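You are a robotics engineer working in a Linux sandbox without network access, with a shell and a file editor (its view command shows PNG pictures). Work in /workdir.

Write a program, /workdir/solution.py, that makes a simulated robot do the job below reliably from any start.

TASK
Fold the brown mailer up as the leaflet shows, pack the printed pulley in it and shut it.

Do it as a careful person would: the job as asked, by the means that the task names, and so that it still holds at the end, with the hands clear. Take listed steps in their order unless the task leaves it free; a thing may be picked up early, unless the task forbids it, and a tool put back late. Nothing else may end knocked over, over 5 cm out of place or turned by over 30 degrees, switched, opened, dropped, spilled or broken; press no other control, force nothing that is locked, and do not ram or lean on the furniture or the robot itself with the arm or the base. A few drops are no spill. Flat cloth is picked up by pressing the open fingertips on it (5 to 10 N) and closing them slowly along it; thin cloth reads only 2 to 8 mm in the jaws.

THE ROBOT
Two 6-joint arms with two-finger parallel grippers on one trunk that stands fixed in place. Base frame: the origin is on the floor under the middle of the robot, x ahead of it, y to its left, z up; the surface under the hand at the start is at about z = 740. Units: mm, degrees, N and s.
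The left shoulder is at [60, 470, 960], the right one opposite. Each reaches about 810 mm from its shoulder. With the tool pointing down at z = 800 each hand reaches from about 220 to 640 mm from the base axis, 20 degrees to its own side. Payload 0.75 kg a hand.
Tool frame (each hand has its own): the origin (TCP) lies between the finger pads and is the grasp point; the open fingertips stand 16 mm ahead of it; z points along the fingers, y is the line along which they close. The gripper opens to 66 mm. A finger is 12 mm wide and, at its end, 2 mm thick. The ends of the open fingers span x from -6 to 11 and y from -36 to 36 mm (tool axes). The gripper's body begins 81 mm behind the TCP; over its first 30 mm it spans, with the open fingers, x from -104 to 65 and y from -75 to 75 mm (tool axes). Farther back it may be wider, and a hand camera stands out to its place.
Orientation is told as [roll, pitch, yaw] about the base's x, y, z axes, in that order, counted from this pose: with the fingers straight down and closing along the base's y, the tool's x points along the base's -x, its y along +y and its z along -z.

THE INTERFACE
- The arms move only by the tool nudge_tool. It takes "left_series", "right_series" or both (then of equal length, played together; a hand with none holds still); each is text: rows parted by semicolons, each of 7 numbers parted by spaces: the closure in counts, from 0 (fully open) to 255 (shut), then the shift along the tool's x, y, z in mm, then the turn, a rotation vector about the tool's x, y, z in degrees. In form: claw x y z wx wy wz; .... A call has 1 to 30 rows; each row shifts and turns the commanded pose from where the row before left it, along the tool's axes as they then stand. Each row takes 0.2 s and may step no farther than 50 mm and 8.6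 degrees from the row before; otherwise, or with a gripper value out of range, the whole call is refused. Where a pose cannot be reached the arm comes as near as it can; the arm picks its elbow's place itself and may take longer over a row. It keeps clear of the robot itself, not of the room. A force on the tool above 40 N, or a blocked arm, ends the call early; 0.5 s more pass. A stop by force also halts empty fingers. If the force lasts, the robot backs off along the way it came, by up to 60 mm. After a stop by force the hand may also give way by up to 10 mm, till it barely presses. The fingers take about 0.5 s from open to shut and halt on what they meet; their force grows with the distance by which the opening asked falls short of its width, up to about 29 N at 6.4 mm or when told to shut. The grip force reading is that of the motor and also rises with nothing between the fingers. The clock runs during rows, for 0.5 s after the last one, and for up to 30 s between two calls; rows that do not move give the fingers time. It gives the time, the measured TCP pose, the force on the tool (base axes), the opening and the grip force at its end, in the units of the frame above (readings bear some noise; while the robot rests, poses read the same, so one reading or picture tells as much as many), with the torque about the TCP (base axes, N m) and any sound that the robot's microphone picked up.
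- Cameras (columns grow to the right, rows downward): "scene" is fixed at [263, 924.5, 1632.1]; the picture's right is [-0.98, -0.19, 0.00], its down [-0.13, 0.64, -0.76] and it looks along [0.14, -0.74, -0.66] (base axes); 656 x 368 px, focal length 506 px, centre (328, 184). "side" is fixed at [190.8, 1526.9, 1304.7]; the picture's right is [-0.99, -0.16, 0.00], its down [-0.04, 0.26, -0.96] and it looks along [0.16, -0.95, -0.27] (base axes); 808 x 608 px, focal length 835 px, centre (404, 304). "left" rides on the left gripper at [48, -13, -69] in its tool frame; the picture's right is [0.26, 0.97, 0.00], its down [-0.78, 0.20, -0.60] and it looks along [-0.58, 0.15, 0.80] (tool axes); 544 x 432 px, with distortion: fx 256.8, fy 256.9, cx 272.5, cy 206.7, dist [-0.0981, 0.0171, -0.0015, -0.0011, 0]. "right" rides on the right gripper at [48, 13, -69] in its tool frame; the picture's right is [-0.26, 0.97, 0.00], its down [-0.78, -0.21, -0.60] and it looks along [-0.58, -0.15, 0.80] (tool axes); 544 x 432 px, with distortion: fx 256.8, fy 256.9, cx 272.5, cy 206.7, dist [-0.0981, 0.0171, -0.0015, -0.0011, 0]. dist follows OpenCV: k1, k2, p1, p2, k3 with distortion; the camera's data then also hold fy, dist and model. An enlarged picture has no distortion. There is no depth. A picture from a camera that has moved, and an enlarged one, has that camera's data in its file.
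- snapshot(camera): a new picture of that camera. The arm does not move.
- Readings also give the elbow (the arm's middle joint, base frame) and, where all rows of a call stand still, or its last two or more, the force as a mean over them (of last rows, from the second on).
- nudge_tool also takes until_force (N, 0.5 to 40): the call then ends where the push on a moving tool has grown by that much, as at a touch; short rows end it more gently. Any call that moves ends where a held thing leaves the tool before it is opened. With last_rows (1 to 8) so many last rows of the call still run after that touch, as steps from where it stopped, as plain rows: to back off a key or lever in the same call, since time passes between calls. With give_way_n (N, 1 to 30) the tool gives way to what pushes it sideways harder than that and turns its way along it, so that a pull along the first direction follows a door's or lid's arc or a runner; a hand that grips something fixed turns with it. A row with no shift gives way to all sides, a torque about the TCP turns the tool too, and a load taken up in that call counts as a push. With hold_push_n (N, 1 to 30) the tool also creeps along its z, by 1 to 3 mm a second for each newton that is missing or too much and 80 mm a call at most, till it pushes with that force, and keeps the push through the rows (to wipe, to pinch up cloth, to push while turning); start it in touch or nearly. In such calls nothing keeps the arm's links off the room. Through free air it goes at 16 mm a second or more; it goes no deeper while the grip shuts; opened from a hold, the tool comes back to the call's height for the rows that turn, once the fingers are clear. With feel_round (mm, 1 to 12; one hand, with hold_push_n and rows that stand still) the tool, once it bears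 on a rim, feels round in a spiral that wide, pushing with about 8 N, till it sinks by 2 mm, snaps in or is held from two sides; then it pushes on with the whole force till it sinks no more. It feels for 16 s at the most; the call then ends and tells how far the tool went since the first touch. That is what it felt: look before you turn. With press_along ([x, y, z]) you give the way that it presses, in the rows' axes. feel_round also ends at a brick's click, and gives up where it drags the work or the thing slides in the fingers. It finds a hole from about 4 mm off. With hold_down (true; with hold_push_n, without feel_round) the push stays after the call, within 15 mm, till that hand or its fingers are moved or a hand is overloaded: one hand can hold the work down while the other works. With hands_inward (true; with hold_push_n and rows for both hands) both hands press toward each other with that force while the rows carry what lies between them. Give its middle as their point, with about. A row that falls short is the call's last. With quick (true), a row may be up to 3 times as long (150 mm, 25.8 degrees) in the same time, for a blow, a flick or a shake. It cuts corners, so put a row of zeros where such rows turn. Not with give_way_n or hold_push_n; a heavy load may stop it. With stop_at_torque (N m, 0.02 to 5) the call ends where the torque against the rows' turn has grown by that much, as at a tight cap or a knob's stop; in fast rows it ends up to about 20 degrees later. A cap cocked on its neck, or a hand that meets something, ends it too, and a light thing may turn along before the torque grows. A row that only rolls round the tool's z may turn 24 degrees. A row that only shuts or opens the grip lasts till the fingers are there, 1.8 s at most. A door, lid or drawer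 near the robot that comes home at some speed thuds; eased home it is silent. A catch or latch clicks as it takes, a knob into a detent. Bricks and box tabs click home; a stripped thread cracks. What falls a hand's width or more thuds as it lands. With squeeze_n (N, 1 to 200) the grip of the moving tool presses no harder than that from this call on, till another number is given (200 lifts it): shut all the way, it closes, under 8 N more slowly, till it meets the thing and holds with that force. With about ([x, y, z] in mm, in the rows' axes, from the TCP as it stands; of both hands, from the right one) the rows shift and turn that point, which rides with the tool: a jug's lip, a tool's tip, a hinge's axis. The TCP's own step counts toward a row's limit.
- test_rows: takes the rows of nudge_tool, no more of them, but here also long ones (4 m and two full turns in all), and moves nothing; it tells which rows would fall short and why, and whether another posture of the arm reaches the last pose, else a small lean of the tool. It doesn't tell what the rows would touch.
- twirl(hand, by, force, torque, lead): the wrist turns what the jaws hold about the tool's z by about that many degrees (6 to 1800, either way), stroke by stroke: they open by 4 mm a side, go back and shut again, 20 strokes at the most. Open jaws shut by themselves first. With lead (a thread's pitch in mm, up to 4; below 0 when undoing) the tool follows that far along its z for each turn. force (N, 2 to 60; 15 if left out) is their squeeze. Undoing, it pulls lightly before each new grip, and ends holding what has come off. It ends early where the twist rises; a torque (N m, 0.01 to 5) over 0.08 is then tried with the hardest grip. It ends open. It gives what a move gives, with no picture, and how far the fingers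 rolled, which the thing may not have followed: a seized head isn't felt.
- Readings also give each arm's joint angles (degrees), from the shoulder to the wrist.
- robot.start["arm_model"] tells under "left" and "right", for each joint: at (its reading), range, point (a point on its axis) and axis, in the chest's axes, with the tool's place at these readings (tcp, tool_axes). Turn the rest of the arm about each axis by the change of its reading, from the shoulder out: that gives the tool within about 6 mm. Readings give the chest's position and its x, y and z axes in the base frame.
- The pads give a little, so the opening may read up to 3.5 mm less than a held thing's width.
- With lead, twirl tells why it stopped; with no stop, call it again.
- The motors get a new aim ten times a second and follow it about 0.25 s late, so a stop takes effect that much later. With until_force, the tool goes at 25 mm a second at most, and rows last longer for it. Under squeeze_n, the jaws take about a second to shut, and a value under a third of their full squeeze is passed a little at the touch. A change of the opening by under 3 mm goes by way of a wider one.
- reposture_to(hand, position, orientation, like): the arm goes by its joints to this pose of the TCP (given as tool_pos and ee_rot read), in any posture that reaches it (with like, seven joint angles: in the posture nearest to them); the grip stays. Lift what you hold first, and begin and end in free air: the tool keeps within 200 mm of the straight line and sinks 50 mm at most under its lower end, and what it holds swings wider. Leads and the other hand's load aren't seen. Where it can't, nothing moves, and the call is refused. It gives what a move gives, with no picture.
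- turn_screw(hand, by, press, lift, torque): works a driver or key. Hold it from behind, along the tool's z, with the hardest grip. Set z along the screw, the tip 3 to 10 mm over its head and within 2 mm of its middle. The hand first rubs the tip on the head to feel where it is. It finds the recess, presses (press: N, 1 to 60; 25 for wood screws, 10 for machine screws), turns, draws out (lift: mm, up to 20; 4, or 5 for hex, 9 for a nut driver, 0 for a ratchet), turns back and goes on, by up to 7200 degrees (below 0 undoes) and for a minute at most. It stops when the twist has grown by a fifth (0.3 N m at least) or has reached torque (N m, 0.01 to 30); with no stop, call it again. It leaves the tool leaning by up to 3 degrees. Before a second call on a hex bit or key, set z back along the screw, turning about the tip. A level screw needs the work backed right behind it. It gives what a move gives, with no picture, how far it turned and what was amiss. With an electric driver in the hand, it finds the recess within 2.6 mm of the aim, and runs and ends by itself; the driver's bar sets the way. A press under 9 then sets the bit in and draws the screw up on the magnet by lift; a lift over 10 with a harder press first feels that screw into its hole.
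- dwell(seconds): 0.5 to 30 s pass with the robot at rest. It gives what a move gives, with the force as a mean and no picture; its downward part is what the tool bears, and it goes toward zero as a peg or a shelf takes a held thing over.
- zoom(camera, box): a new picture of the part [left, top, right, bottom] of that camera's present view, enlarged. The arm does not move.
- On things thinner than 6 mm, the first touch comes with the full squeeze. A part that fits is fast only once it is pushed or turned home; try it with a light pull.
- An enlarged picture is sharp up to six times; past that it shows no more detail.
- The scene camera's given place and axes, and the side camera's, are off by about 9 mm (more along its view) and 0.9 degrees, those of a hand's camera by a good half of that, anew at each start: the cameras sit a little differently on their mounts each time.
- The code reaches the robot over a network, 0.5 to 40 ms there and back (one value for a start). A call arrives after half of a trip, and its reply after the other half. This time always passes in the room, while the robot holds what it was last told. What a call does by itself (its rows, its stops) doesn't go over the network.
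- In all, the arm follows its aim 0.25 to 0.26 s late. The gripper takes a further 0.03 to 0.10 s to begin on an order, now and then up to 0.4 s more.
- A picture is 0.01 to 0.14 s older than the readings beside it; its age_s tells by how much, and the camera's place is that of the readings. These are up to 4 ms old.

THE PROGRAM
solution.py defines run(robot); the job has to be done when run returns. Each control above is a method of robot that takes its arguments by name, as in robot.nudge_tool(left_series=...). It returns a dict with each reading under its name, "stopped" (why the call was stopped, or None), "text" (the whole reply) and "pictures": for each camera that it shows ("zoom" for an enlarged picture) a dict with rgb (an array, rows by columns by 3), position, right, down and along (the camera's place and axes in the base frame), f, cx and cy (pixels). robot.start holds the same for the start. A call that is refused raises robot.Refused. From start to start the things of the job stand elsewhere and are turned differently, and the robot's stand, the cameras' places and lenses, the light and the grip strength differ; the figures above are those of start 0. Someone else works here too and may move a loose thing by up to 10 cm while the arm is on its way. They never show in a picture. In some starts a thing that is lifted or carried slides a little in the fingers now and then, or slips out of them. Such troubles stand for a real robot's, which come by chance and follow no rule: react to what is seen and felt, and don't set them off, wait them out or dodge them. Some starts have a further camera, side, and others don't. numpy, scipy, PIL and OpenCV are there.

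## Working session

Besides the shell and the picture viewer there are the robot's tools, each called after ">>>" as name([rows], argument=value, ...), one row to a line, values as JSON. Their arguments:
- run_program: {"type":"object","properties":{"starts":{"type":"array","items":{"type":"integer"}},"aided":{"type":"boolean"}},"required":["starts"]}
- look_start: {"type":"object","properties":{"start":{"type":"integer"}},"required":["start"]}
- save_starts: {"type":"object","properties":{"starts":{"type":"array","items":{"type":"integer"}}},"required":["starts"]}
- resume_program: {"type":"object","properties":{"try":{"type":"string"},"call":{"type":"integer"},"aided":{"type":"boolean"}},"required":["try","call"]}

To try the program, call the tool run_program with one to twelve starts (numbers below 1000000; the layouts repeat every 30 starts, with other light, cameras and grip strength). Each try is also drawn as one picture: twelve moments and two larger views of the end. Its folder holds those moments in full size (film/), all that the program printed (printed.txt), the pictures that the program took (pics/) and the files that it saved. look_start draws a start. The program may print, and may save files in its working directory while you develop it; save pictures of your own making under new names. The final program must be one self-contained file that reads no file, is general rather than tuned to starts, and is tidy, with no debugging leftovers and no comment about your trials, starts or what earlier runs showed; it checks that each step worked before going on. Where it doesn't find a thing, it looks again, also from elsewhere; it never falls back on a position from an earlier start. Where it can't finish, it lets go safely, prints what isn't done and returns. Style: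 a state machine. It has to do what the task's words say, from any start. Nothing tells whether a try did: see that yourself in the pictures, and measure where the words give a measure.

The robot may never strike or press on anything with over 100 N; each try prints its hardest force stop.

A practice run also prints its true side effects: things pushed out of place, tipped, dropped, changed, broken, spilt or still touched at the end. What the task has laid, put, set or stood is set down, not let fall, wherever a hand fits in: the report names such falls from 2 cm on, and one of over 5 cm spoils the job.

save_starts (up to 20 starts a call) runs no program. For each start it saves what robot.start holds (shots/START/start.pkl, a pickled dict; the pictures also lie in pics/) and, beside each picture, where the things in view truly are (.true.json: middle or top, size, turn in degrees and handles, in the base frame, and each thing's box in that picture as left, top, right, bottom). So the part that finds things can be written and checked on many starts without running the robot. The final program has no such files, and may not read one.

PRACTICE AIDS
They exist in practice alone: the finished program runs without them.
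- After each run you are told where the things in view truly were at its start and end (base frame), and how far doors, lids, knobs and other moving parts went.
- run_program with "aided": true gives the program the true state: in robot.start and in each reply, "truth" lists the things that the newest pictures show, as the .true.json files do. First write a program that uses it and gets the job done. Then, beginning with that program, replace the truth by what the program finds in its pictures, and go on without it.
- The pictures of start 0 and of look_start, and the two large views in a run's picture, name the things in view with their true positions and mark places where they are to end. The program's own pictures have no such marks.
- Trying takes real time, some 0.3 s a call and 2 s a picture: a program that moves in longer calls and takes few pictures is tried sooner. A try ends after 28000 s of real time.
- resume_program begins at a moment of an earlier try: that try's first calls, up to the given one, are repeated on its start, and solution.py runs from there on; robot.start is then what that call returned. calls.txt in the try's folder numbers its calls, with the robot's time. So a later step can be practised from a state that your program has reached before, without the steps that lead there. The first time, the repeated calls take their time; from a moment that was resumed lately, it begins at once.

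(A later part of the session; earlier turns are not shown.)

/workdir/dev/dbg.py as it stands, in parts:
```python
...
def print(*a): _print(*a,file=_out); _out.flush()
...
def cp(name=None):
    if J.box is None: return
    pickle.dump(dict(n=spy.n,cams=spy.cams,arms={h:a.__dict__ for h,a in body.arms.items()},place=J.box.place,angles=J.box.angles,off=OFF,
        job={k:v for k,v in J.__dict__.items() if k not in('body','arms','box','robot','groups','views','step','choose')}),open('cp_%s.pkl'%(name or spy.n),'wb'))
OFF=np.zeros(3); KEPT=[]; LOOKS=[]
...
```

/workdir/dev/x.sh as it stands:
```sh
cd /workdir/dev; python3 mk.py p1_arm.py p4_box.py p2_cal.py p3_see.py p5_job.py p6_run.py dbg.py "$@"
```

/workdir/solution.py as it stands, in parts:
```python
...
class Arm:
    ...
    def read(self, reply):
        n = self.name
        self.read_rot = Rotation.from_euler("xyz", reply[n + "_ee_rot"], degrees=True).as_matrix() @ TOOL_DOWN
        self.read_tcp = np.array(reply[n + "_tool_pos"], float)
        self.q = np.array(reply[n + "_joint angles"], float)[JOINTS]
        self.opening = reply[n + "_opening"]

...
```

```bash
cd /workdir/dev; sed -i "s/'views','step','choose')/'views','step','choose','go')/" dbg.py; sh x.sh e16.py; cd ..; python3 -c "import ast;ast.parse(open('solution.py').read());print('ok')"; cat dev/p5_job.py
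```

```text
ok

# ---------------------------------------------------------------- the job

NO_PUSH = np.zeros(3)
HIGH = 232                                      # the fingertips pass over the upright lid
EAR_IN = 68                                     # from this angle on the side wall closes over an ear


def finger_at(point, rot, toward, opening, push=NO_PUSH):
    """Pose that puts on point the tip of the finger which lies toward that direction."""
    y = rot[:, 1] * np.sign(rot[:, 1] @ toward)
    return Pose(point - y * opening / 2, rot, opening, push)


class Hands:
    """The steps of the job. Each starts with both hands above the mailer, which lies as self.box tells."""

    def __init__(self, body):
        self.body, self.arms, self.box = body, body.arms, None
        self.latched, self.lifted, self.slippery, self.way_left = set(), None, False, np.inf

    def go(self, hand, way, step=25.0, rest=0, **options):
        self.body.move({hand: way}, step, rest, **options)

    def travel(self, goals, height=HIGH):
        """Brings hands to their poses: up to at least this height over the table, across and down."""
        ways = {}
        for hand, goal in goals.items():
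            arm = self.arms[hand]
            level = max(arm.aim[0][2], goal.tip[2], TABLE_Z + height)
            start = Pose(vec(*arm.aim[0][:2], level), arm.aim[1])
            above = Pose(vec(*goal.tip[:2], level), goal.rot, goal.opening)
            ways[hand] = [Pose(push=NO_PUSH), start] + arm.way_round(start, above) + [goal]
            arm.trim = np.zeros(6)
        self.body.move(ways, 30)

    def press(self, hand, way, step=8.0):
        """Moves one hand against the card while the other, if it holds the card down, pushes back."""
        way, holder = way if isinstance(way, list) else [way], self.arms[OTHER[hand]]
        ways, down = {hand: way}, holder.push[2]
        if down < -5:
            ways[holder.name] = [Pose(push=None if p.push is None else vec(*-0.7 * p.push[:2], down)) for p in way]
        self.body.move(ways, step)
        if down < -5 and holder.pose[0][2] < holder.aim[0][2] - 12:
            raise Trouble("the hand that held the mailer slid off")

    def follow(self, hand, poses, limit=10):
        """Goes from pose to pose against the card, making up for how far the soft arm gives."""
        arm = self.arms[hand]
        for pose in poses:
            felt = arm.felt
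            pose.push = felt * min(1, limit / (np.linalg.norm(felt) + 1e-9))
            self.press(hand, pose)
            rep('f%s' % (self.box.axes.T @ arm.felt), hand)

    def hold(self, hand, u, v, lean, x, opening=0, force=15):
        """Presses the card to the table, near enough for the hand to bear on its fingertips alone."""
        box, s = self.box, SIDE[hand]
        while v < 78 and self.arms[hand].stretch(box.at(u, s * v, 5), box.tool(0, s * 42, (-1, 0))) > REACH:
            v += 2
        self.travel({hand: Pose(box.at(u, s * v, 16), box.tool(0, s * lean, (x[0], s * x[1])), opening)}, 75)
        self.go(hand, [Pose(box.at(u, s * v, 5)), Pose(push=-force * UP)], 4)

    def hold_side(self, hand):
        self.hold(hand, 0, 155, 45, (0, 1), 60)

    def let_go(self):
        """Sets the pulley down if it is held, frees the card and backs both hands off."""
        for hand, arm in self.arms.items():
            if arm.claw == claw_for(0) and arm.opening > 15:
                self.body.lower(hand, TABLE_Z + 12)
            self.go(hand, Pose(opening=min(arm.opening + 20, 66), push=NO_PUSH), rest=3, squeeze_n=200)
            if arm.aim[0][2] < TABLE_Z + HIGH - 10:
                self.go(hand, Pose(arm.aim[0] - 55 * arm.aim[1][:, 2]), 12)
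        clear = TABLE_Z + HIGH + 30
        self.body.move({h: Pose(vec(*arm.aim[0][:2], clear), opening=66) for h, arm in self.arms.items()}, 15)

    def move_mailer(self, place):
        """Slides the mailer over the table, by the walls that stand by now."""
        if min(self.box.angles[h + " outer"] for h in HANDS) > 85:
            self.slide_by_sides(place)
        elif self.box.angles["front"] > 70:
            self.slide_by_front(place)
        else:
            self.slide_flat(place)
        self.box = Mailer(place, self.box.angles)

    def slide_by_sides(self, place):
        def beside(box, s, v, force=0):
            return Pose(box.at(0, s * v, 25), box.tool(0, s * 45, (-1, 0)), 0, -s * force * box.axes[:, 1])

        between = [self.box] + self.box.toward(place)
        self.travel({h: beside(self.box, s, 112) for h, s in SIDE.items()})
        self.body.move({h: [beside(self.box, s, 91)] + [beside(b, s, 91, 3) for b in between]
                        + [beside(between[-1], s, v) for v in (91, 125)] for h, s in SIDE.items()}, 6)

    def slide_by_front(self, place):
        hand, way = "left" if self.box.place[1] + place[1] > -60 else "right", []
        self.take_front(hand)
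        for box in self.box.toward(place):
            self.box = box
            way.append(self.on_front(hand))
        self.go(hand, way, 10)
        self.leave_front(hand)

    def slide_flat(self, place):
        """Slides the flat blank by two fingertips: on its face or, if they slip there, in its notches."""
        box, u = self.box, np.clip(350 - self.box.place[0], 0, 150)
        self.slippery ^= box.way_to(place) > 0.4 * self.way_left
        self.way_left = box.way_to(place)
        spots = {h: (u, s * 68, 5, 5, (0, s)) for h, s in SIDE.items()}

        def on(box, hand, spot, height=0, pull=None):
            *point, force, x = spot
            rot = Mailer(box.place / 3).tool(0, SIDE[hand] * 25, x)
            push = NO_PUSH if pull is None else vec(*np.clip(pull[:2], -4, 4), -force)
            return Pose(box.at(*point) + height * UP, rot, 0, push)

        for hand, s in SIDE.items():
            notch = (112, s * 99, 0, 2, (-1, 0))
            pose = on(box, hand, notch)
            if self.slippery and self.arms[hand].stretch(pose.tip, pose.rot) < REACH + 55:
                spots[hand] = notch
        self.travel({h: on(box, h, spots[h], 12) for h in HANDS}, 40)
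        self.body.move({h: [on(box, h, spots[h], 0, pull) for pull in (None, NO_PUSH)] for h in HANDS}, 4)
        creep = (place - box.place) * (0 if self.slippery else vec(0.12, 0.12, 0.4))
        between = box.toward(place + creep)
        for b in between:
            self.body.move({h: on(b, h, spots[h], 0, self.arms[h].felt) for h in HANDS}, 8); rep('drag')
        self.body.move({h: [on(between[-1], h, spots[h], z) for z in (0, 18)] for h in HANDS}, 3)

    def slide_tray(self, grip, start, goal):
        """Pinches the tray's rim and slides the tray over the table."""
        hand = grip[0]
        self.travel({hand: on_rim(grip, start, 35, 26)})
        self.go(hand, on_rim(grip, start, 20), 8)
        self.body.settle(hand, 1.0)
        self.go(hand, [on_rim(grip, start), Pose(push=-3 * UP), Pose(push=-UP)], 3)
        self.grip(hand, "tray's rim")
        self.go(hand, [on_rim(grip, place) for place in np.linspace(start, goal, 7)[1:]], 8); rep('slid %g' % self.arms[hand].opening, hand)
        self.go(hand, Pose(opening=26, push=NO_PUSH), rest=3)
        self.go(hand, on_rim(grip, goal, 45), 10)

    def lift_ear(self, hand, wall, goal=40, force=8.5):
        """Presses a fingertip on the cut edge of a flat wall's ear and lifts it by friction."""
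        box, s, arm = self.box, SIDE[hand], self.arms[hand]
        ear, u = hand + " " + wall + " ear", 76 * PANELS[wall][2][0]
        rot, out = box.tool(0, s * 20, (-1, 0)), box.axes[:, 1] * s

        def on_edge(angle, force, shift, lead=0):
            b = box.folded({ear: angle})
            push = force * b.frame(ear)[0] @ vec(0, -s, 0.12)
            return finger_at(b.at(u, s * 136, MID + lead, ear) + shift, rot, out, 66, push)

        self.hold(OTHER[hand], u, 10, 40, (-1, 0), force=21)
        for _ in range(4):
            self.travel({hand: on_edge(0, 0, 12 * out + 10 * UP)}, 75)
            self.go(hand, on_edge(0, 0, 5 * out + 4 * UP), 4)
            self.body.settle(hand, 1.0)
            self.go(hand, [on_edge(0, 0, 5 * out - UP), Pose(push=-4 * UP)], 3)
            low = (arm.pose[0] - on_edge(0, 0, 0).tip) * UP
            rep('table %s' % low[2], hand)
            way = [on_edge(0, 0, 5 * out + low), on_edge(0, 3, low), on_edge(0, force, low - out)]
            self.press(hand, [Pose(p.tip, push=p.push - 3 * UP) for p in way], 3)
            rep('edge %s' % (box.axes.T @ (arm.pose[0] - on_edge(0, 0, 0).tip)), hand)
            shift = box.axes @ ((arm.pose[0] - on_edge(0, 0, 0).tip) @ box.axes * vec(0, 1, 1))
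            angle, foot = 0, arm.pose[0][2]
            for _ in range(14):
                lag = box.folded({ear: angle}).frame(ear)[0].T @ (arm.aim[0] - arm.pose[0])
                if angle > goal or np.linalg.norm(lag[:2]) > 12:
                    break
                self.press(hand, on_edge(angle + 6, force, shift, np.clip(lag[2], 0, 12)), 2)
                angle = np.degrees(np.arcsin(np.clip((arm.pose[0][2] - foot) / 51, 0, 1)))
                if 12 < angle < 20:
                    self.body.robot.dwell(seconds=3)
            rep('%.0f' % angle, hand)
            self.press(hand, [Pose(push=NO_PUSH), on_edge(angle, 0, 14 * out + 8 * UP)], 8)
            rep('released', hand)
            if angle > goal - 5 or shift @ out < -9:
                self.box, self.lifted = box.folded({ear: 25}), ear
                return
            if angle < 18:
                force += 1
        raise Trouble("the %s did not come up" % ear)

    def grip(self, hand, what):
        """Shuts the fingers and checks that card is between them."""
        self.go(hand, Pose(opening=0), rest=3)
        rep('grip %g' % self.arms[hand].opening, hand)
        if not 1 < self.arms[hand].opening < 6:
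            raise Trouble("the %s is not in the grip" % what)

    def raise_by_ear(self, hand, wall, angle, skew, rest, bend=55):
        """Takes a flat wall by its ear and bends it to this angle, so that it rests a little raised."""
        box, s, e = self.box, SIDE[hand], PANELS[wall][2][0]
        ear, start = hand + " " + wall + " ear", box.angles[wall]

        def on_ear(angle, v, opening):
            b = box.folded({ear: bend, wall: angle})
            across = tool_axes([-e * sind(skew), -s * cosd(skew), 0], x=[-1, 0, 0])
            return Pose(b.at(e * 76, s * v, MID, ear), b.frame(ear)[0] @ across, opening)

        self.lifted = None
        self.hold(OTHER[hand], e * 30, 10, 40, (-1, 0))
        rot, out = on_ear(0, 110, 40).rot, box.axes[:, 1] * s
        beside, *under = (finger_at(box.at(e * 76, s * v, z), rot, out, 44) for v, z in ((146, 22), (146, 8), (130, 7)))
        self.travel({hand: beside}, 75)
        self.go(hand, under + [on_ear(start, 110, 44)], 8)
        self.grip(hand, ear)
        self.go(hand, [on_ear(a, 110, 0) for a in np.linspace(start, angle, 12)[1:]])
        rep('raised', hand)
        self.go(hand, [on_ear(a, 110, 0) for a in np.linspace(angle, rest + 2, 6)[1:]])
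        self.go(hand, Pose(opening=40), rest=3)
        flat = box.folded({wall: rest, ear: 0})
        self.go(hand, [on_ear(rest + 2, 155, 40), Pose(flat.at(e * 72, s * 115, 60, ear), rot, 0)], rest=2)
        self.go(hand, [Pose(flat.at(e * 72, s * 119, z, ear)) for z in (25, 12, 0, 0, 12, 50)], 12)
        self.box = box.folded({wall: rest - 3, ear: 10}); rep('flat', hand)

    def raise_front(self, hand):
        self.raise_by_ear(hand, "front", 56, 15, 22)

    def fold_front(self, hand):
        """Pushes the raised front wall far past upright and holds it there, as it springs back."""
        box, s = self.box, SIDE[hand]
        self.hold(OTHER[hand], 28, 20, 42, (-1, 0))

        def behind(angle, gap=0):
            b, steep = box.folded({"front": angle}), box.folded({"front": max(angle, 85)})
            overlap = np.interp(angle, [20, 60], [11, 15])
            point = b.at(-107, s * 45, -1, "front") + steep.frame("front")[0] @ vec(overlap, 0, -gap)
            opening = np.interp(angle, [60, 120], [66, 36])
            return finger_at(point, box.tool(-3, s * 10, (0, -s)), -box.axes[:, 0], opening)

        start = box.angles["front"]
        self.travel({hand: behind(start, 8)})
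        self.follow(hand, [behind(a) for a in (start, 35, 50, 65, 80, 100, 120, 135, 145, 146) if a >= start])
        self.body.robot.dwell(seconds=30)
        self.press(hand, [behind(a) for a in (140, 120, 100, 85)] + [Pose(behind(85).tip + 35 * UP)], 12)
        self.box = box.folded({"front": 85}); rep('front')

    def fold_back(self, hand, raiser):
        """Swings the back wall and lid up by a wing, far past upright, and holds them there."""
        box, s, wing = self.box, SIDE[hand], hand + " wing"

        def on_wing(angle, v=95, opening=0):
            b = box.folded({"back": angle, "lid": np.interp(angle, [12, 35, 100, 160], [0, 6, 4, -9]),
                            wing: np.interp(angle, [12, 40, 105, 146], [32, 8, 5, -14])})
            skew = np.interp(angle, [15, 38], [4, 22])
            across = tool_axes([-sind(skew), -s * cosd(skew), 0], x=[1, 0, 0])
            return Pose(b.at(186, s * v, MID, wing), b.frame(wing)[0] @ across, opening)

        def under(angle, v, below, opening=40):
            b = box.folded({"back": angle, "lid": np.interp(angle, [12, 35], [0, 6])})
            swing = turn([0, 0, s * np.interp(angle, [20, 45], [35, 0])])
            return finger_at(b.at(186, s * v, -below, wing), swing @ on_wing(angle).rot, -UP, opening)

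        start = box.angles["back"]
        if start < 25:
            self.raise_by_ear(raiser, "back", 46, 27, 16)
            self.travel({h: Pose(box.at(-55, k * 165, 150), box.tool(0, k * 15, (-0.4, k * 0.9)))
                         for h, k in SIDE.items()}, 0)
        self.travel({hand: under(12, 140, 18) if start < 45 else on_wing(start, 140, 50)})
        self.hold(OTHER[hand], -24, 50, 15, (1, 0))
        if start < 45:
            self.go(hand, [under(12, 103, 18), under(20, 100, 12), under(30, 97, 6), under(38, 95, 2), under(45, 95, 2)]
                    + [under(45, 95, -2, opening) for opening in (30, 20, 10, 4)], 10)
        else:
            self.go(hand, on_wing(start, opening=50), 10)
        self.grip(hand, wing)
        self.go(hand, [on_wing(a) for a in np.linspace(max(start, 47), 85, 9)]); rep(85, hand)
        self.go(hand, [on_wing(a) for a in range(80, 39, -5)])
        self.hold_side(OTHER[hand]); rep('held', hand)
        self.go(hand, [on_wing(a) for a in range(45, 141, 5)]); rep(140, hand)
        self.follow(hand, [on_wing(a) for a in (150, 160, 160)], 8)
        self.body.robot.dwell(seconds=30)
        self.press(hand, [Pose(push=NO_PUSH)] + [on_wing(a) for a in range(155, 84, -5)], 25)
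        self.go(hand, Pose(opening=60), rest=3)
        self.go(hand, on_wing(85, 150, 60))
        self.box = box.folded({"back": 82, raiser + " back ear": 0}); rep('back')

    def fold_ears(self, hand):
< truncated lines 283-294 >
...t(e * 70, s * 124, -gap, ear), box.tool(0, s * 53, (-1, 0)), 0)

        self.travel({hand: Pose(box.at(e * 80, s * 155, 22), behind(0).rot, 0)}, 70)
        self.go(hand, behind(0, 25))
        self.follow(hand, [behind(a) for a in (15, 40, 65, 90, 110, 130, 145, 145)], 5)
        self.body.robot.dwell(seconds=3)
        self.press(hand, [Pose(push=NO_PUSH)] + [behind(a, 10) for a in (125, 100, 75, 50)])
        self.go(hand, Pose(box.at(e * 25, s * 160, 40)))
        self.box = box.folded({ear: 80}); rep(ear)

    def right_walls(self, hand):
        """Pushes the front and back walls upright again."""
        box, s = self.box, SIDE[hand]
        rot = box.tool(0, s * 53, (-1, 0))

        def front(angle, v=76):
            return Pose(box.folded({"front": angle}).at(-92, s * v, -8, "front"), rot, 0)

        def back(angle, v=104):
            return Pose(box.folded({"back": angle}).at(160, s * v, -8, "lid"), rot, 0)

        self.hold_side(OTHER[hand])
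        self.travel({hand: front(62, 160)}, 40)
        self.go(hand, front(62), 15)
        self.follow(hand, [front(a) for a in (82, 92)], 3)
        self.press(hand, [Pose(push=NO_PUSH), front(70), front(70, 165)], 15)
        self.go(hand, [back(95, 165), back(62, 165), back(62)])
        self.go(hand, back(97), 8); rep('pushed', hand)
        self.go(hand, [back(72), back(72, 165)], 10); rep('righted', hand)
        self.box = box.folded({"front": 85, "back": 88})

    def on_front(self, hand, z=32, tilt=0, opening=0, force=0):
        """The grip on the front wall; with a tilt it lifts the front and the far side off the table."""
        box, s = self.box, SIDE[hand]
        rot = box.tool(tilt / 2, s * (23 + tilt / 2), (0, -s))
        return Pose(box.at(tilt / 2 - 54, s * 47, z + 108 * sind(tilt)), rot, opening, -force * UP)

    def take_front(self, hand):
        """Holds the mailer by its front wall."""
        self.travel({hand: self.on_front(hand, 66, opening=34)}, 85)
        self.go(hand, self.on_front(hand, opening=34), 12)
        self.body.settle(hand, 1.0)
        self.grip(hand, "front wall")

    def leave_front(self, hand):
        self.go(hand, [self.on_front(hand), self.on_front(hand, opening=30)], rest=3)
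        self.go(hand, [self.on_front(hand, 85, opening=30), Pose(self.box.at(-40, SIDE[hand] * 190, 85))])

    def fold_side(self, hand):
        """Gets under a side wall while the other hand tilts the mailer, and rolls it over the ears."""
        box, s, other = self.box, SIDE[hand], OTHER[hand]
        outer, top, inner = (hand + " " + n for n in ("outer", "top", "inner"))
        out = box.axes[:, 1] * s

        def under(rise):
            twist, lean, slope, overlap, gap = (np.interp(rise, [20, 88], ends)
                                                for ends in ((90, 0), (45, 26), (56, 88), (20, 28), (5, 2)))
            edge = box.folded({outer: rise}).at(-12, s * 200, 0, outer)
            tip = edge + box.folded({outer: slope}).frame(outer)[0] @ vec(0, -s * overlap, -gap)
            return Pose(tip, box.tool(np.interp(lean, [26, 45], [0, 6]), s * lean, (cosd(twist), s * sind(twist))), 0)

        def behind(rise, gap=3):
            point = box.folded({outer: rise}).at(-15, s * 126, 0, outer)
            return finger_at(point + gap * out, box.tool(0, s * 26, (1, 0)), out, 66)

        def pushing(over, bend, r, lean, backing):
            point = box.folded({outer: 90, top: over, inner: bend}).at(-15, s * (148 + r), -1, inner)
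            rot = box.tool(np.interp(lean, [0, 25], [-3, 0]), s * lean, (1, 0))
            return finger_at(point, rot, -out, np.clip((box.at(0, s * backing, 0) - point) @ out / cosd(lean), 0, 66))

        self.take_front(other)
        if box.angles[top] + box.angles[inner] < 50 or box.angles[outer] < 25:
            self.travel({hand: Pose(box.at(-12, s * 222, 10), under(0).rot, 0)})
            self.go(other, self.on_front(other, tilt=13), 8); rep('tilted')
            self.go(hand, [Pose(box.at(-12, s * v, 7)) for v in (210, 190)], 10)
            raising = [under(a) for a in (18, 30, 45, 60, 75, 90)]
            rolling = [(15, 10, 25, 26, 0), (35, 10, 26, 26, 120), (60, 10, 27, 26, 116), (88, 12, 29, 24, 106)]
        else:
            self.travel({hand: behind(box.angles[outer], 25)})
            raising = [behind(a) for a in np.linspace(box.angles[outer], 92, 4)]
            rolling = [(88, 12, 29, 20, 92)]
        rolling += [(96, 28, 32, 14, 94), (96, 45, 42, 4, 93)]
        self.go(other, [self.on_front(other), self.on_front(other, force=11)], 8); rep('down')
        self.follow(hand, raising, 6)
        self.follow(hand, [pushing(*p) for p in rolling], 8)
        self.body.clicks = 0
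        pinched = self.pinch_side(hand)
        self.leave_front(other)
        if not pinched:
            raise Trouble("the %s side wall did not roll in" % hand)
        self.box = box.folded({outer: 90, top: 90, inner: 90})
        self.press_home(hand)
        if self.body.clicks >= 2:
            self.latched.add(hand)

    def pinch_side(self, hand):
        """Pinches the rolled wall together and draws its tabs down into their slots."""
        box, s, arm = self.box, SIDE[hand], self.arms[hand]
        for lean in range(3, 19):
            u, upright = 0.8 * lean - 17, box.tool(-lean, 0, (1, 0))
            if arm.stretch(box.at(u, s * 85, 6), upright) < REACH:
                break
        self.press(hand, Pose(box.at(u, s * 73, 7), upright, 40, -2 * UP)); rep('low', hand)
        for _ in range(7):
            self.go(hand, Pose(box.at(u, s * 84, 5), upright, 14, NO_PUSH), 3, rest=2, squeeze_n=24); fine('half', hand)
            if arm.opening > 20:
                break
            self.go(hand, Pose(box.at(u, s * 85, 16)), 3)
            self.go(hand, Pose(opening=0), rest=4); fine('pinched', hand)
            if arm.opening < 5:
                break
            self.go(hand, Pose(), rest=3, squeeze_n=8)
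            self.go(hand, [Pose(box.at(u, s * 85, 6), push=-14 * UP), Pose(), Pose(), Pose(push=NO_PUSH)], 1.5); fine('dragged', hand)
            if self.body.clicks >= 2:
                break
        pinched = 5 <= arm.opening <= 20
        self.go(hand, Pose(opening=36 if pinched else 66), rest=3, squeeze_n=200); fine('open', hand)
        self.go(hand, [Pose(box.at(-15, s * 85, 80)), Pose(), Pose(box.at(-20, s * 110, 85))], 15)
        fine('side', hand)
        return pinched

    def press_home(self, hand):
        """Presses the top of a rolled wall level."""
        box, s = self.box, SIDE[hand]
        self.travel({hand: Pose(box.at(-45, s * 110, 85), box.tool(-12, 0, (0, -s)), 0)}, 0)
        for v in (84, 82):
            self.go(hand, Pose(box.at(-12, s * v, 63)), 15)
            self.body.settle(hand, 1.0)
            self.go(hand, [Pose(box.at(-12, s * v, 57)), Pose(push=-16 * UP)], 3, rest=2); fine('home', hand)
            self.go(hand, [Pose(push=NO_PUSH), Pose(box.at(-12, s * v, 70))], 12)
        self.go(hand, Pose(box.at(-45, s * 110, 85)), 12); fine('rim', hand)

    def fold_wing(self, hand):
        """Bends a wing of the upright lid inward while the other hand holds the far side wall."""
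        box, s, wing, other = self.box, SIDE[hand], hand + " wing", OTHER[hand]

        def on_side(z, opening, force=0):
            return Pose(box.at(-27, -s * 85, z), box.tool(-15, 0, (1, 0)), opening, -force * UP)

        def on_wing(angle, u=180, opening=0):
            b = box.folded({wing: angle, "lid": box.angles["lid"] + np.interp(angle, [100, 150], [0, 4])})
            across = tool_axes([-cosd(18), -s * sind(18), 0], x=[0, s, 0])
            return Pose(b.at(u, s * 110, MID, wing), b.frame(wing)[0] @ across, opening)

        start = box.angles[wing]
        self.travel({other: on_side(70, 40)}, 85)
        self.go(other, on_side(36, 40), 12)
        self.body.settle(other, 1.0)
        self.go(other, [on_side(36, 0), on_side(36, 0, 11)], rest=2)
        self.travel({hand: on_wing(start, 212, 40)}, 165)
        self.go(hand, on_wing(start, opening=40), 12)
        self.body.settle(hand, 1.0)
        self.grip(hand, wing)
        self.go(hand, [on_wing(a) for a in np.linspace(start, 165, 25)]); rep('peak', hand)
        self.body.robot.dwell(seconds=10)
        self.go(hand, [on_wing(a) for a in range(155, 94, -10)])
        self.go(hand, Pose(opening=24), rest=3)
        self.go(hand, [on_wing(95, 215, 24), Pose(box.at(-20, s * 150, 165))])
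        self.go(other, [on_side(36, 0), on_side(36, 30), on_side(75, 30)], 15)
        self.box = box.folded({wing: 92}); rep(wing)

    def before_pulley(self, hand, pulley, distance):
        """The pose, this far short of its grasp, from which the hand takes the pulley most easily."""
        arm, laid = self.arms[hand], self.box.tool(-33, 0, (-1, 0))

        def ease(rot):
            q, miss = arm.solve(pulley, rot, np.r_[arm.aim_q[:3], 0, 60, 0])
            from_lid = self.box.off_upright_lid(pulley - np.outer((110, 220), rot[:, 2]))
            return min(q[4], 35) - abs(q[3]) / 20 - miss - max(arm.stretch(pulley, rot), 560) + min(from_lid, 105)

        rot = max((turn([0, 0, yaw]) @ laid for yaw in range(-90, 91, 15)), key=ease)
        return Pose(pulley + rot @ vec(distance / 5, 0, 9 - distance) + 22 * UP, rot, 66)

    def pack(self, hand, pulley):
        """Takes the pulley, carries it low over the table and sets it down on the mailer's floor."""
        box, s, arm = self.box, SIDE[hand], self.arms[hand]
        laid = box.tool(-33, 0, (-1, 0))
        grasp = laid @ vec(0, 0, 9) + 22 * UP
        on_pulley = pulley + arm.aim[1] @ vec(0, 0, 9) + 22 * UP
        self.go(hand, Pose(on_pulley - 20 * arm.aim[1][:, 2]), 12)
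        self.go(hand, Pose(on_pulley), 8)
        self.body.settle(hand)
        self.go(hand, Pose(opening=0), rest=3); rep('pulley %g' % arm.opening, hand)
        if arm.opening < 15:
            raise Trouble("the pulley is not in the grip")
        u, v, _ = box.local(pulley)
        self.travel({hand: Pose(box.at(u, s * max(s * v, 215), 19) + on_pulley - pulley, arm.aim[1])}, 0)
        self.travel({hand: Pose(box.at(-28, s * 190, 19) + grasp, laid)}, 0)
        over_wall = ((-28, 150, 19), (-28, 140, 66), (-28, 0, 66), (-8, 0, 58), (5, 0, 25))
        self.go(hand, [Pose(box.at(u, s * v, z) + grasp) for u, v, z in over_wall]); rep('over %g' % arm.opening, hand)
        self.go(hand, [Pose(box.at(5, 0, 4) + grasp), Pose(push=-2 * UP)], 5)
        if arm.opening < 15:
            raise Trouble("the pulley slipped out of the grip")
        self.go(hand, Pose(opening=64, push=NO_PUSH), rest=3)
        self.go(hand, [Pose(box.at(-5, 0, 50)), Pose(box.at(-32, 0, 90))], 15); rep('packed', hand)

    def hold_rim(self, hand):
        """Presses the mailer to the table by the top of a side wall."""
        box, s = self.box, SIDE[hand]
        self.travel({hand: Pose(box.at(5, s * 120, 80), box.tool(0, s * 48, (-1, 0)), 0)})
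        self.go(hand, Pose(box.at(5, s * 84.5, 66)))
        self.body.settle(hand)
        self.go(hand, [Pose(box.at(5, s * 84.5, 56)), Pose(push=-15 * UP)], 3); rep('rim', hand)

    def leave_rim(self, hand):
        box, s = self.box, SIDE[hand]
        self.go(hand, [Pose(push=NO_PUSH), Pose(box.at(5, s * 88, 70)), Pose(box.at(5, s * 130, 90))], 12)

    def fold_flap(self, hand):
        """Bends the tuck flap of the upright lid forward."""
        box, s = self.box, SIDE[hand]

        def on_flap(angle, v=60, opening=0, play=0):
            b = box.folded({"flap": angle, "lid": box.angles["lid"] + min(angle / 6, 6)})
            rot = b.folded({"flap": angle + play}).frame("flap")[0]
            across = tool_axes([-sind(6), -s * cosd(6), 0], x=[1, 0, 0])
            return Pose(b.at(236, s * v, MID, "flap"), rot @ across, opening)

        start = box.angles["flap"]
        self.hold_rim(OTHER[hand])
        self.travel({hand: on_flap(start, 130, 40)})
        self.go(hand, on_flap(start, opening=40), 12)
        self.body.settle(hand, 1.0)
        self.grip(hand, "flap")
        self.go(hand, [on_flap(a, play=4) for a in np.linspace(start, 91, 16)]); rep('peak', hand)
        self.body.robot.dwell(seconds=5)
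        self.go(hand, [on_flap(a) for a in (80, 65, 52)])
        self.go(hand, Pose(opening=24), rest=3)
        self.go(hand, on_flap(52, 125, 24))
        self.leave_rim(OTHER[hand])
        self.box = box.folded({"flap": 51}); rep('flap')

    def tuck_in(self, hand):
        """Swings the lid down with its flap bent in behind the front wall, and presses it shut."""
        box, s, arm = self.box.folded({"back": 88}), SIDE[hand], self.arms[hand]
        ahead = box.axes[:, 0]

        def leaning(slope):
            """The open hand stands askew, which brings its fingertips closer together across the creases."""
            aside = np.interp(slope, [-10, 20], [12, 24])
            return box.tool(slope - 0.7 * aside, s * aside, (-0.6, s * 0.8))

        def astride(lid, flap, gap=0):
            """A corner of one finger on the flap, and the other finger behind the lid."""
            rot = leaning(np.clip(50 - lid, -14, np.interp(flap, [90, 122], [10, 33])))
            gap += np.interp(flap, [55, 105], [5, 0])
            point = box.folded({"lid": lid, "flap": flap}).at(238, -s * 43, -gap, "flap")
            return finger_at(point + 6 * rot[:, 0], rot, -ahead, 66)

        def on_lid(lid, u, gap=0):
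            point = box.folded({"lid": lid}).at(u, 0, -gap, "lid")
            return finger_at(point, leaning(np.interp(lid, [75, 87], [-14, -6])), ahead, 66)

        lid, flap = self.box.angles["lid"] + self.box.angles["back"] - 88, self.box.angles["flap"]
        tucking = ((0, 0), (8, 78), (10, 93), (11, 105), (12, 115), (13, 122), (17, 122), (23, 122),
                   (29, 122), (35, 122), (41, 122), (47, 122), (53, 121), (59, 119), (65, 116), (71, 111))
        way = [on_lid(lid, 186, 15)]
        if lid < 66 or flap < 80:
            way = [astride(lid, flap, 10)] + [astride(max(a, min(lid + 5, 56)), max(b, flap + 5)) for a, b in tucking]
            way += [on_lid(75, 174)]
        way += [on_lid(a, 186) for a in (78, 82, 87, 91)]
        self.hold_rim(OTHER[hand])
        self.travel({hand: way[0]})
        self.body.settle(hand, 1.0)
        for pose in way[1:]:
            self.follow(hand, [pose])
            jammed = np.linalg.norm((arm.aim[0] - arm.pose[0]) * vec(0.6, 0.6, 1)) > 13
            if jammed:
                break
        else:
            self.press(hand, [Pose(push=-6 * UP), Pose(push=-8 * UP - 3 * ahead)]); rep('drag')
            self.body.robot.dwell(seconds=10); rep('dragged')
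            if arm.pose[0][2] < on_lid(87, 186).tip[2]:
                self.latched.add("lid")
        self.press(hand, [Pose(arm.pose[0] + rise * UP, push=NO_PUSH) for rise in (0, 15, 120)], 10); rep('shut')
        self.leave_rim(OTHER[hand])
        self.box = box.folded({"lid": 25, "flap": 70} if jammed else {"lid": 90, "flap": 90})
```

>>> run_program(starts=[5,13,17,9], aided=true)

```text
start 5: the program ran to its end; ended at 1164 s after 581 calls; force stops 1, the hardest at 40 N; side effects: none; picture: runs/095_start5/film.png
truly, at the start (base frame, mm): brown mailer middle [295.0, 33.0, 741.0], turned -87.0 degrees; printed pulley middle [517.0, 298.0, 756.0], turned -118.0 degrees; brown mailer inside top [299.0, 33.0, 743.0], turned -87.0 degrees; brown mailer right outer wall middle [302.0, -82.0, 741.0], turned to -0.0 degrees (shut 90.0, open 0.0); brown mailer right front ear middle [223.0, -80.0, 741.0], turned to -0.0 degrees (shut 90.0, open 0.0); brown mailer right wall top middle [304.0, -111.0, 741.0], turned to 0.0 degrees (shut 90.0, open 0.0); brown mailer front wall middle [215.0, 28.0, 741.0], turned to 0.0 degrees (shut 90.0, open 0.0); brown mailer right back ear middle [381.0, -70.0, 741.0], turned to 0.0 degrees (shut 90.0, open 0.0); brown mailer right inner wall middle [306.0, -141.0, 741.0], turned to 0.0 degrees (shut 90.0, open 0.0); brown mailer back wall middle [376.0, 38.0, 741.0], turned to -0.0 degrees (shut 90.0, open 0.0); order tray middle [517.0, 298.0, 745.0], turned -118.0 degrees; brown mailer right lid wing middle [461.0, -53.0, 741.0], turned to 0.0 degrees (shut 90.0, open 0.0); brown mailer left outer wall middle [288.0, 148.0, 741.0], turned to -0.0 degrees (shut 90.0, open 0.0); brown mailer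 left front ear middle [210.0, 137.0, 741.0], turned to -0.0 degrees (shut 90.0, open 0.0); brown mailer lid middle [454.0, 43.0, 741.0], turned to -0.0 degrees (shut 90.0, open 0.0); brown mailer left back ear middle [368.0, 146.0, 741.0], turned to 0.0 degrees (shut 90.0, open 0.0)
truly, at the end (base frame, mm): brown mailer middle [367.0, -15.0, 741.0], turned -97.0 degrees; printed pulley middle [377.0, -19.0, 755.0], turned 80.0 degrees; brown mailer inside top [371.0, -16.0, 743.0], turned -97.0 degrees; brown mailer left wall top middle [378.0, 70.0, 795.0], turned to 90.4 degrees (shut 90.0, open 0.0); brown mailer right wall top middle [356.0, -100.0, 795.0], turned to 87.7 degrees (shut 90.0, open 0.0); brown mailer left front ear middle [347.0, 73.0, 767.0], turned to 89.5 degrees (shut 90.0, open 0.0); brown mailer left lid wing middle [377.0, 61.0, 773.0], turned to 91.8 degrees (shut 90.0, open 0.0); brown mailer left outer wall middle [378.0, 73.0, 768.0], turned to 89.5 degrees (shut 90.0, open 0.0); brown mailer left inner wall middle [377.0, 66.0, 768.0], turned to 88.8 degrees (shut 90.0, open 0.0); brown mailer right front ear middle [325.0, -95.0, 767.0], turned to 89.5 degrees (shut 90.0, open 0.0); brown mailer right outer wall middle [356.0, -103.0, 768.0], turned to 89.5 degrees (shut 90.0, open 0.0); brown mailer right lid wing middle [357.0, -91.0, 773.0], turned to 91.9 degrees (shut 90.0, open 0.0); brown mailer right inner wall middle [356.0, -96.0, 769.0], turned to 91.5 degrees (shut 90.0, open 0.0); brown mailer left back ear middle [407.0, 66.0, 766.0], turned to 89.5 degrees (shut 90.0, open 0.0); brown mailer lid middle [367.0, -15.0, 792.0], turned to 91.0 degrees (shut 90.0, open 0.0); brown mailer right back ear middle [386.0,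 -103.0, 766.0], turned to 89.5 degrees (shut 90.0, open 0.0)
truly, parts that move: brown mailer right outer wall turns from 90 (shut) to 0 (open) degrees: -0 at the start, -0.2 to 90.5 on the way, 89.5 at the end; brown mailer right front ear turns from 90 (shut) to 0 (open) degrees: -0 at the start, -13.7 to 148 on the way, 89.5 at the end; brown mailer right wall top turns from 90 (shut) to 0 (open) degrees: 0 at the start, -0.9 to 98.2 on the way, 87.7 at the end; brown mailer front wall turns from 90 (shut) to 0 (open) degrees: 0 at the start, 0 to 141.3 on the way, 88.9 at the end; brown mailer right back ear turns from 90 (shut) to 0 (open) degrees: 0 at the start, -27.9 to 141.8 on the way, 89.5 at the end; brown mailer right inner wall turns from 90 (shut) to 0 (open) degrees: 0 at the start, 0 to 111.3 on the way, 91.5 at the end; brown mailer back wall turns from 90 (shut) to 0 (open) degrees: -0 at the start, -0.1 to 91.5 on the way, 91.4 at the end; brown mailer right lid wing turns from 90 (shut) to 0 (open) degrees: 0 at the start, -10.1 to 154.4 on the way, 91.9 at the end

start 13: the program ran to its end; ended at 2986 s after 602 calls; force stops 0; side effects: none; picture: runs/095_start13/film.png
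truly, at the start (base frame, mm): brown mailer middle [365.0, -38.0, 741.0], turned -92.0 degrees; printed pulley middle [452.0, 310.0, 756.0], turned 83.0 degrees; brown mailer inside top [369.0, -38.0, 743.0], turned -92.0 degrees; brown mailer front wall middle [285.0, -35.0, 741.0], turned to 0.0 degrees (shut 90.0, open 0.0); brown mailer right outer wall middle [361.0, -153.0, 741.0], turned to -0.0 degrees (shut 90.0, open 0.0); brown mailer right front ear middle [282.0, -143.0, 741.0], turned to -0.0 degrees (shut 90.0, open 0.0); brown mailer back wall middle [446.0, -41.0, 741.0], turned to -0.0 degrees (shut 90.0, open 0.0); brown mailer right wall top middle [360.0, -183.0, 741.0], turned to 0.0 degrees (shut 90.0, open 0.0); brown mailer right back ear middle [440.0, -149.0, 741.0], turned to 0.0 degrees (shut 90.0, open 0.0); brown mailer left outer wall middle [370.0, 77.0, 741.0], turned to -0.0 degrees (shut 90.0, open 0.0); brown mailer left front ear middle [291.0, 74.0, 741.0], turned to -0.0 degrees (shut 90.0, open 0.0); brown mailer right inner wall middle [358.0, -212.0, 741.0], turned to 0.0 degrees (shut 90.0, open 0.0); brown mailer left back ear middle [449.0, 67.0, 741.0], turned to 0.0 degrees (shut 90.0, open 0.0); brown mailer left wall top middle [371.0, 107.0, 741.0], turned to 0.0 degrees (shut 90.0, open 0.0); brown mailer lid middle [525.0, -44.0, 741.0], turned to -0.0 degrees (shut 90.0, open 0.0); brown mailer right lid wing middle [522.0, -140.0, 741.0], turned to 0.0 degrees (shut 90.0, open 0.0)
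truly, at the end (base frame, mm): brown mailer middle [390.0, -21.0, 792.0], turned -105.0 degrees; printed pulley middle [452.0, 310.0, 756.0], turned 83.0 degrees; brown mailer inside top [392.0, -21.0, 789.0], turned -105.0 degrees; brown mailer front wall middle [390.0, -21.0, 860.0], turned to 69.4 degrees (shut 90.0, open 0.0); brown mailer left front ear middle [427.0, 60.0, 842.0], turned to 82.8 degrees (shut 90.0, open 0.0); brown mailer right inner wall middle [344.0, -189.0, 793.0], turned to 0.7 degrees (shut 90.0, open 0.0); brown mailer right front ear middle [381.0, -108.0, 842.0], turned to 85.4 degrees (shut 90.0, open 0.0); brown mailer right wall top middle [352.0, -161.0, 792.0], turned to -0.8 degrees (shut 90.0, open 0.0); brown mailer left outer wall middle [421.0, 90.0, 792.0], turned to 0.8 degrees (shut 90.0, open 0.0); brown mailer left wall top middle [429.0, 119.0, 792.0], turned to -0.6 degrees (shut 90.0, open 0.0); brown mailer right outer wall middle [359.0, -132.0, 792.0], turned to 0.8 degrees (shut 90.0, open 0.0); brown mailer left inner wall middle [437.0, 147.0, 793.0], turned to 0.5 degrees (shut 90.0, open 0.0); brown mailer left back ear middle [456.0, 52.0, 765.0], turned to 82.0 degrees (shut 90.0, open 0.0); brown mailer right back ear middle [409.0, -117.0, 765.0], turned to 82.2 degrees (shut 90.0, open 0.0); brown mailer right lid wing middle [468.0, -142.0, 782.0], turned to -1.4 degrees (shut 90.0, open 0.0); brown mailer tuck flap middle [526.0, -58.0, 844.0], turned to 37.9 degrees (shut 90.0, open 0.0)
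truly, parts that move: brown mailer front wall turns from 90 (shut) to 0 (open) degrees: 0 at the start, 0 to 141.9 on the way, 69.4 at the end; brown mailer right outer wall turns from 90 (shut) to 0 (open) degrees: -0 at the start, -0.1 to 5.4 on the way, 0.8 at the end; brown mailer right front ear turns from 90 (shut) to 0 (open) degrees: -0 at the start, -15.2 to 148.2 on the way, 85.4 at the end; brown mailer back wall turns from 90 (shut) to 0 (open) degrees: -0 at the start, -0 to 89.3 on the way, 69.2 at the end; brown mailer right wall top turns from 90 (shut) to 0 (open) degrees: 0 at the start, -1 to 0.1 on the way, -0.8 at the end; brown mailer right back ear turns from 90 (shut) to 0 (open) degrees: 0 at the start, -27.8 to 144.5 on the way, 82.2 at the end; brown mailer left outer wall turns from 90 (shut) to 0 (open) degrees: -0 at the start, -1.2 to 3.5 on the way, 0.8 at the end; brown mailer left front ear turns from 90 (shut) to 0 (open) degrees: -0 at the start, -18 to 144.1 on the way, 82.8 at the end

start 17: the program ran to its end; ended at 1133 s after 541 calls; force stops 0; side effects: none; picture: runs/095_start17/film.png
truly, at the start (base frame, mm): brown mailer middle [356.0, -59.0, 741.0], turned -103.0 degrees; printed pulley middle [495.0, 294.0, 756.0], turned 131.0 degrees; brown mailer inside top [360.0, -60.0, 743.0], turned -103.0 degrees; order tray middle [495.0, 294.0, 745.0], turned 131.0 degrees; brown mailer left inner wall middle [396.0, 110.0, 741.0], turned to 0.0 degrees (shut 90.0, open 0.0); brown mailer left wall top middle [389.0, 82.0, 741.0], turned to 0.0 degrees (shut 90.0, open 0.0); brown mailer left outer wall middle [382.0, 53.0, 741.0], turned to -0.0 degrees (shut 90.0, open 0.0); brown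 mailer right front ear middle [254.0, -147.0, 741.0], turned to -0.0 degrees (shut 90.0, open 0.0); brown mailer front wall middle [278.0, -41.0, 741.0], turned to 0.0 degrees (shut 90.0, open 0.0); brown mailer left back ear middle [458.0, 28.0, 741.0], turned to 0.0 degrees (shut 90.0, open 0.0); brown mailer right outer wall middle [330.0, -171.0, 741.0], turned to -0.0 degrees (shut 90.0, open 0.0); brown mailer left front ear middle [304.0, 64.0, 741.0], turned to -0.0 degrees (shut 90.0, open 0.0); brown mailer right wall top middle [323.0, -201.0, 741.0], turned to 0.0 degrees (shut 90.0, open 0.0); brown mailer right inner wall middle [316.0, -229.0, 741.0], turned to 0.0 degrees (shut 90.0, open 0.0); brown mailer right back ear middle [408.0, -183.0, 741.0], turned to 0.0 degrees (shut 90.0, open 0.0); brown mailer back wall middle [434.0, -78.0, 741.0], turned to -0.0 degrees (shut 90.0, open 0.0)
truly, at the end (base frame, mm): brown mailer middle [366.0, -20.0, 741.0], turned -95.0 degrees; printed pulley middle [368.0, -62.0, 755.0], turned 41.0 degrees; brown mailer inside top [370.0, -20.0, 743.0], turned -95.0 degrees; brown mailer right wall top middle [358.0, -105.0, 794.0], turned to 93.4 degrees (shut 90.0, open 0.0); brown mailer left wall top middle [374.0, 65.0, 795.0], turned to 86.1 degrees (shut 90.0, open 0.0); brown mailer right front ear middle [327.0, -102.0, 767.0], turned to 89.5 degrees (shut 90.0, open 0.0); brown mailer right lid wing middle [359.0, -96.0, 773.0], turned to 90.9 degrees (shut 90.0, open 0.0); brown mailer left front ear middle [343.0, 68.0, 767.0], turned to 89.5 degrees (shut 90.0, open 0.0); brown mailer right outer wall middle [358.0, -108.0, 768.0], turned to 89.5 degrees (shut 90.0, open 0.0); brown mailer right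 inner wall middle [358.0, -101.0, 768.0], turned to 85.8 degrees (shut 90.0, open 0.0); brown mailer left outer wall middle [374.0, 68.0, 768.0], turned to 89.5 degrees (shut 90.0, open 0.0); brown mailer left lid wing middle [373.0, 56.0, 773.0], turned to 92.7 degrees (shut 90.0, open 0.0); brown mailer left inner wall middle [373.0, 61.0, 769.0], turned to 93.1 degrees (shut 90.0, open 0.0); brown mailer right back ear middle [388.0, -107.0, 766.0], turned to 89.5 degrees (shut 90.0, open 0.0); brown mailer left back ear middle [403.0, 62.0, 766.0], turned to 89.5 degrees (shut 90.0, open 0.0); brown mailer lid middle [366.0, -20.0, 792.0], turned to 91.5 degrees (shut 90.0, open 0.0)
truly, parts that move: brown mailer left inner wall turns from 90 (shut) to 0 (open) degrees: 0 at the start, 0 to 109.6 on the way, 93.1 at the end; brown mailer left wall top turns from 90 (shut) to 0 (open) degrees: 0 at the start, -0.9 to 96.6 on the way, 86.1 at the end; brown mailer left outer wall turns from 90 (shut) to 0 (open) degrees: -0 at the start, -2.3 to 90.5 on the way, 89.5 at the end; brown mailer right front ear turns from 90 (shut) to 0 (open) degrees: -0 at the start, -22.4 to 144.2 on the way, 89.5 at the end; brown mailer front wall turns from 90 (shut) to 0 (open) degrees: 0 at the start, 0 to 144.2 on the way, 89.5 at the end; brown mailer left back ear turns from 90 (shut) to 0 (open) degrees: 0 at the start, -28.2 to 144.8 on the way, 89.5 at the end; brown mailer right outer wall turns from 90 (shut) to 0 (open) degrees: -0 at the start, -0.1 to 90.5 on the way, 89.5 at the end; brown mailer left front ear turns from 90 (shut) to 0 (open) degrees: -0 at the start, -23.5 to 145.2 on the way, 89.5 at the end

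start 9: the program ran to its end; ended at 977 s after 489 calls; force stops 0; side effects: po pulley was dropped, not set down; printed pulley was let fall 6 cm into its place; picture: runs/095_start9/film.png
truly, at the start (base frame, mm): brown mailer middle [330.0, -1.0, 741.0], turned -90.0 degrees; printed pulley middle [509.0, 341.0, 756.0], turned -36.0 degrees; brown mailer inside top [334.0, -1.0, 743.0], turned -90.0 degrees; order tray middle [509.0, 341.0, 745.0], turned -36.0 degrees; brown mailer left inner wall middle [331.0, 174.0, 741.0], turned to 0.0 degrees (shut 90.0, open 0.0); brown mailer left wall top middle [331.0, 144.0, 741.0], turned to 0.0 degrees (shut 90.0, open 0.0); brown mailer left back ear middle [410.0, 107.0, 741.0], turned to 0.0 degrees (shut 90.0, open 0.0); brown mailer right front ear middle [251.0, -109.0, 741.0], turned to -0.0 degrees (shut 90.0, open 0.0); brown mailer front wall middle [250.0, 0.0, 741.0], turned to 0.0 degrees (shut 90.0, open 0.0); brown mailer right outer wall middle [330.0, -116.0, 741.0], turned to -0.0 degrees (shut 90.0, open 0.0); brown mailer left outer wall middle [331.0, 114.0, 741.0], turned to -0.0 degrees (shut 90.0, open 0.0); brown mailer right wall top middle [330.0, -146.0, 741.0], turned to 0.0 degrees (shut 90.0, open 0.0); brown mailer left lid wing middle [491.0, 95.0, 741.0], turned to 0.0 degrees (shut 90.0, open 0.0); brown mailer right inner wall middle [329.0, -175.0, 741.0], turned to 0.0 degrees (shut 90.0, open 0.0); brown mailer right back ear middle [409.0, -109.0, 741.0], turned to 0.0 degrees (shut 90.0, open 0.0); brown mailer back wall middle [411.0, -1.0, 741.0], turned to -0.0 degrees (shut 90.0, open 0.0)
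truly, at the end (base frame, mm): brown mailer middle [383.0, -21.0, 741.0], turned -94.0 degrees; printed pulley middle [359.0, -3.0, 755.0], turned -125.0 degrees; brown mailer inside top [387.0, -22.0, 743.0], turned -94.0 degrees; brown mailer left wall top middle [389.0, 64.0, 795.0], turned to 86.6 degrees (shut 90.0, open 0.0); brown mailer right wall top middle [377.0, -106.0, 794.0], turned to 92.9 degrees (shut 90.0, open 0.0); brown mailer left front ear middle [358.0, 66.0, 767.0], turned to 89.4 degrees (shut 90.0, open 0.0); brown mailer right front ear middle [346.0, -104.0, 767.0], turned to 89.4 degrees (shut 90.0, open 0.0); brown mailer left lid wing middle [388.0, 55.0, 773.0], turned to 92.9 degrees (shut 90.0, open 0.0); brown mailer left outer wall middle [389.0, 67.0, 768.0], turned to 89.5 degrees (shut 90.0, open 0.0); brown mailer left inner wall middle [389.0, 60.0, 769.0], turned to 92.6 degrees (shut 90.0, open 0.0); brown mailer right lid wing middle [378.0, -98.0, 773.0], turned to 91.2 degrees (shut 90.0, open 0.0); brown mailer right outer wall middle [377.0, -110.0, 768.0], turned to 89.5 degrees (shut 90.0, open 0.0); brown mailer right inner wall middle [377.0, -103.0, 768.0], turned to 86.3 degrees (shut 90.0, open 0.0); brown mailer left back ear middle [419.0, 62.0, 766.0], turned to 89.5 degrees (shut 90.0, open 0.0); brown mailer right back ear middle [407.0, -108.0, 766.0], turned to 89.5 degrees (shut 90.0, open 0.0); brown mailer lid middle [383.0, -21.0, 792.0], turned to 91.0 degrees (shut 90.0, open 0.0)
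truly, parts that move: brown mailer left inner wall turns from 90 (shut) to 0 (open) degrees: 0 at the start, 0 to 108.8 on the way, 92.6 at the end; brown mailer left wall top turns from 90 (shut) to 0 (open) degrees: 0 at the start, -1 to 97.7 on the way, 86.6 at the end; brown mailer left back ear turns from 90 (shut) to 0 (open) degrees: 0 at the start, -26.4 to 143.9 on the way, 89.5 at the end; brown mailer right front ear turns from 90 (shut) to 0 (open) degrees: -0 at the start, -10.8 to 150.2 on the way, 89.4 at the end; brown mailer front wall turns from 90 (shut) to 0 (open) degrees: 0 at the start, 0 to 139.9 on the way, 87.9 at the end; brown mailer right outer wall turns from 90 (shut) to 0 (open) degrees: -0 at the start, -0.1 to 90.5 on the way, 89.5 at the end; brown mailer left outer wall turns from 90 (shut) to 0 (open) degrees: -0 at the start, -0.9 to 90.5 on the way, 89.5 at the end; brown mailer right wall top turns from 90 (shut) to 0 (open) degrees: 0 at the start, -1 to 97.5 on the way, 92.9 at the end
```

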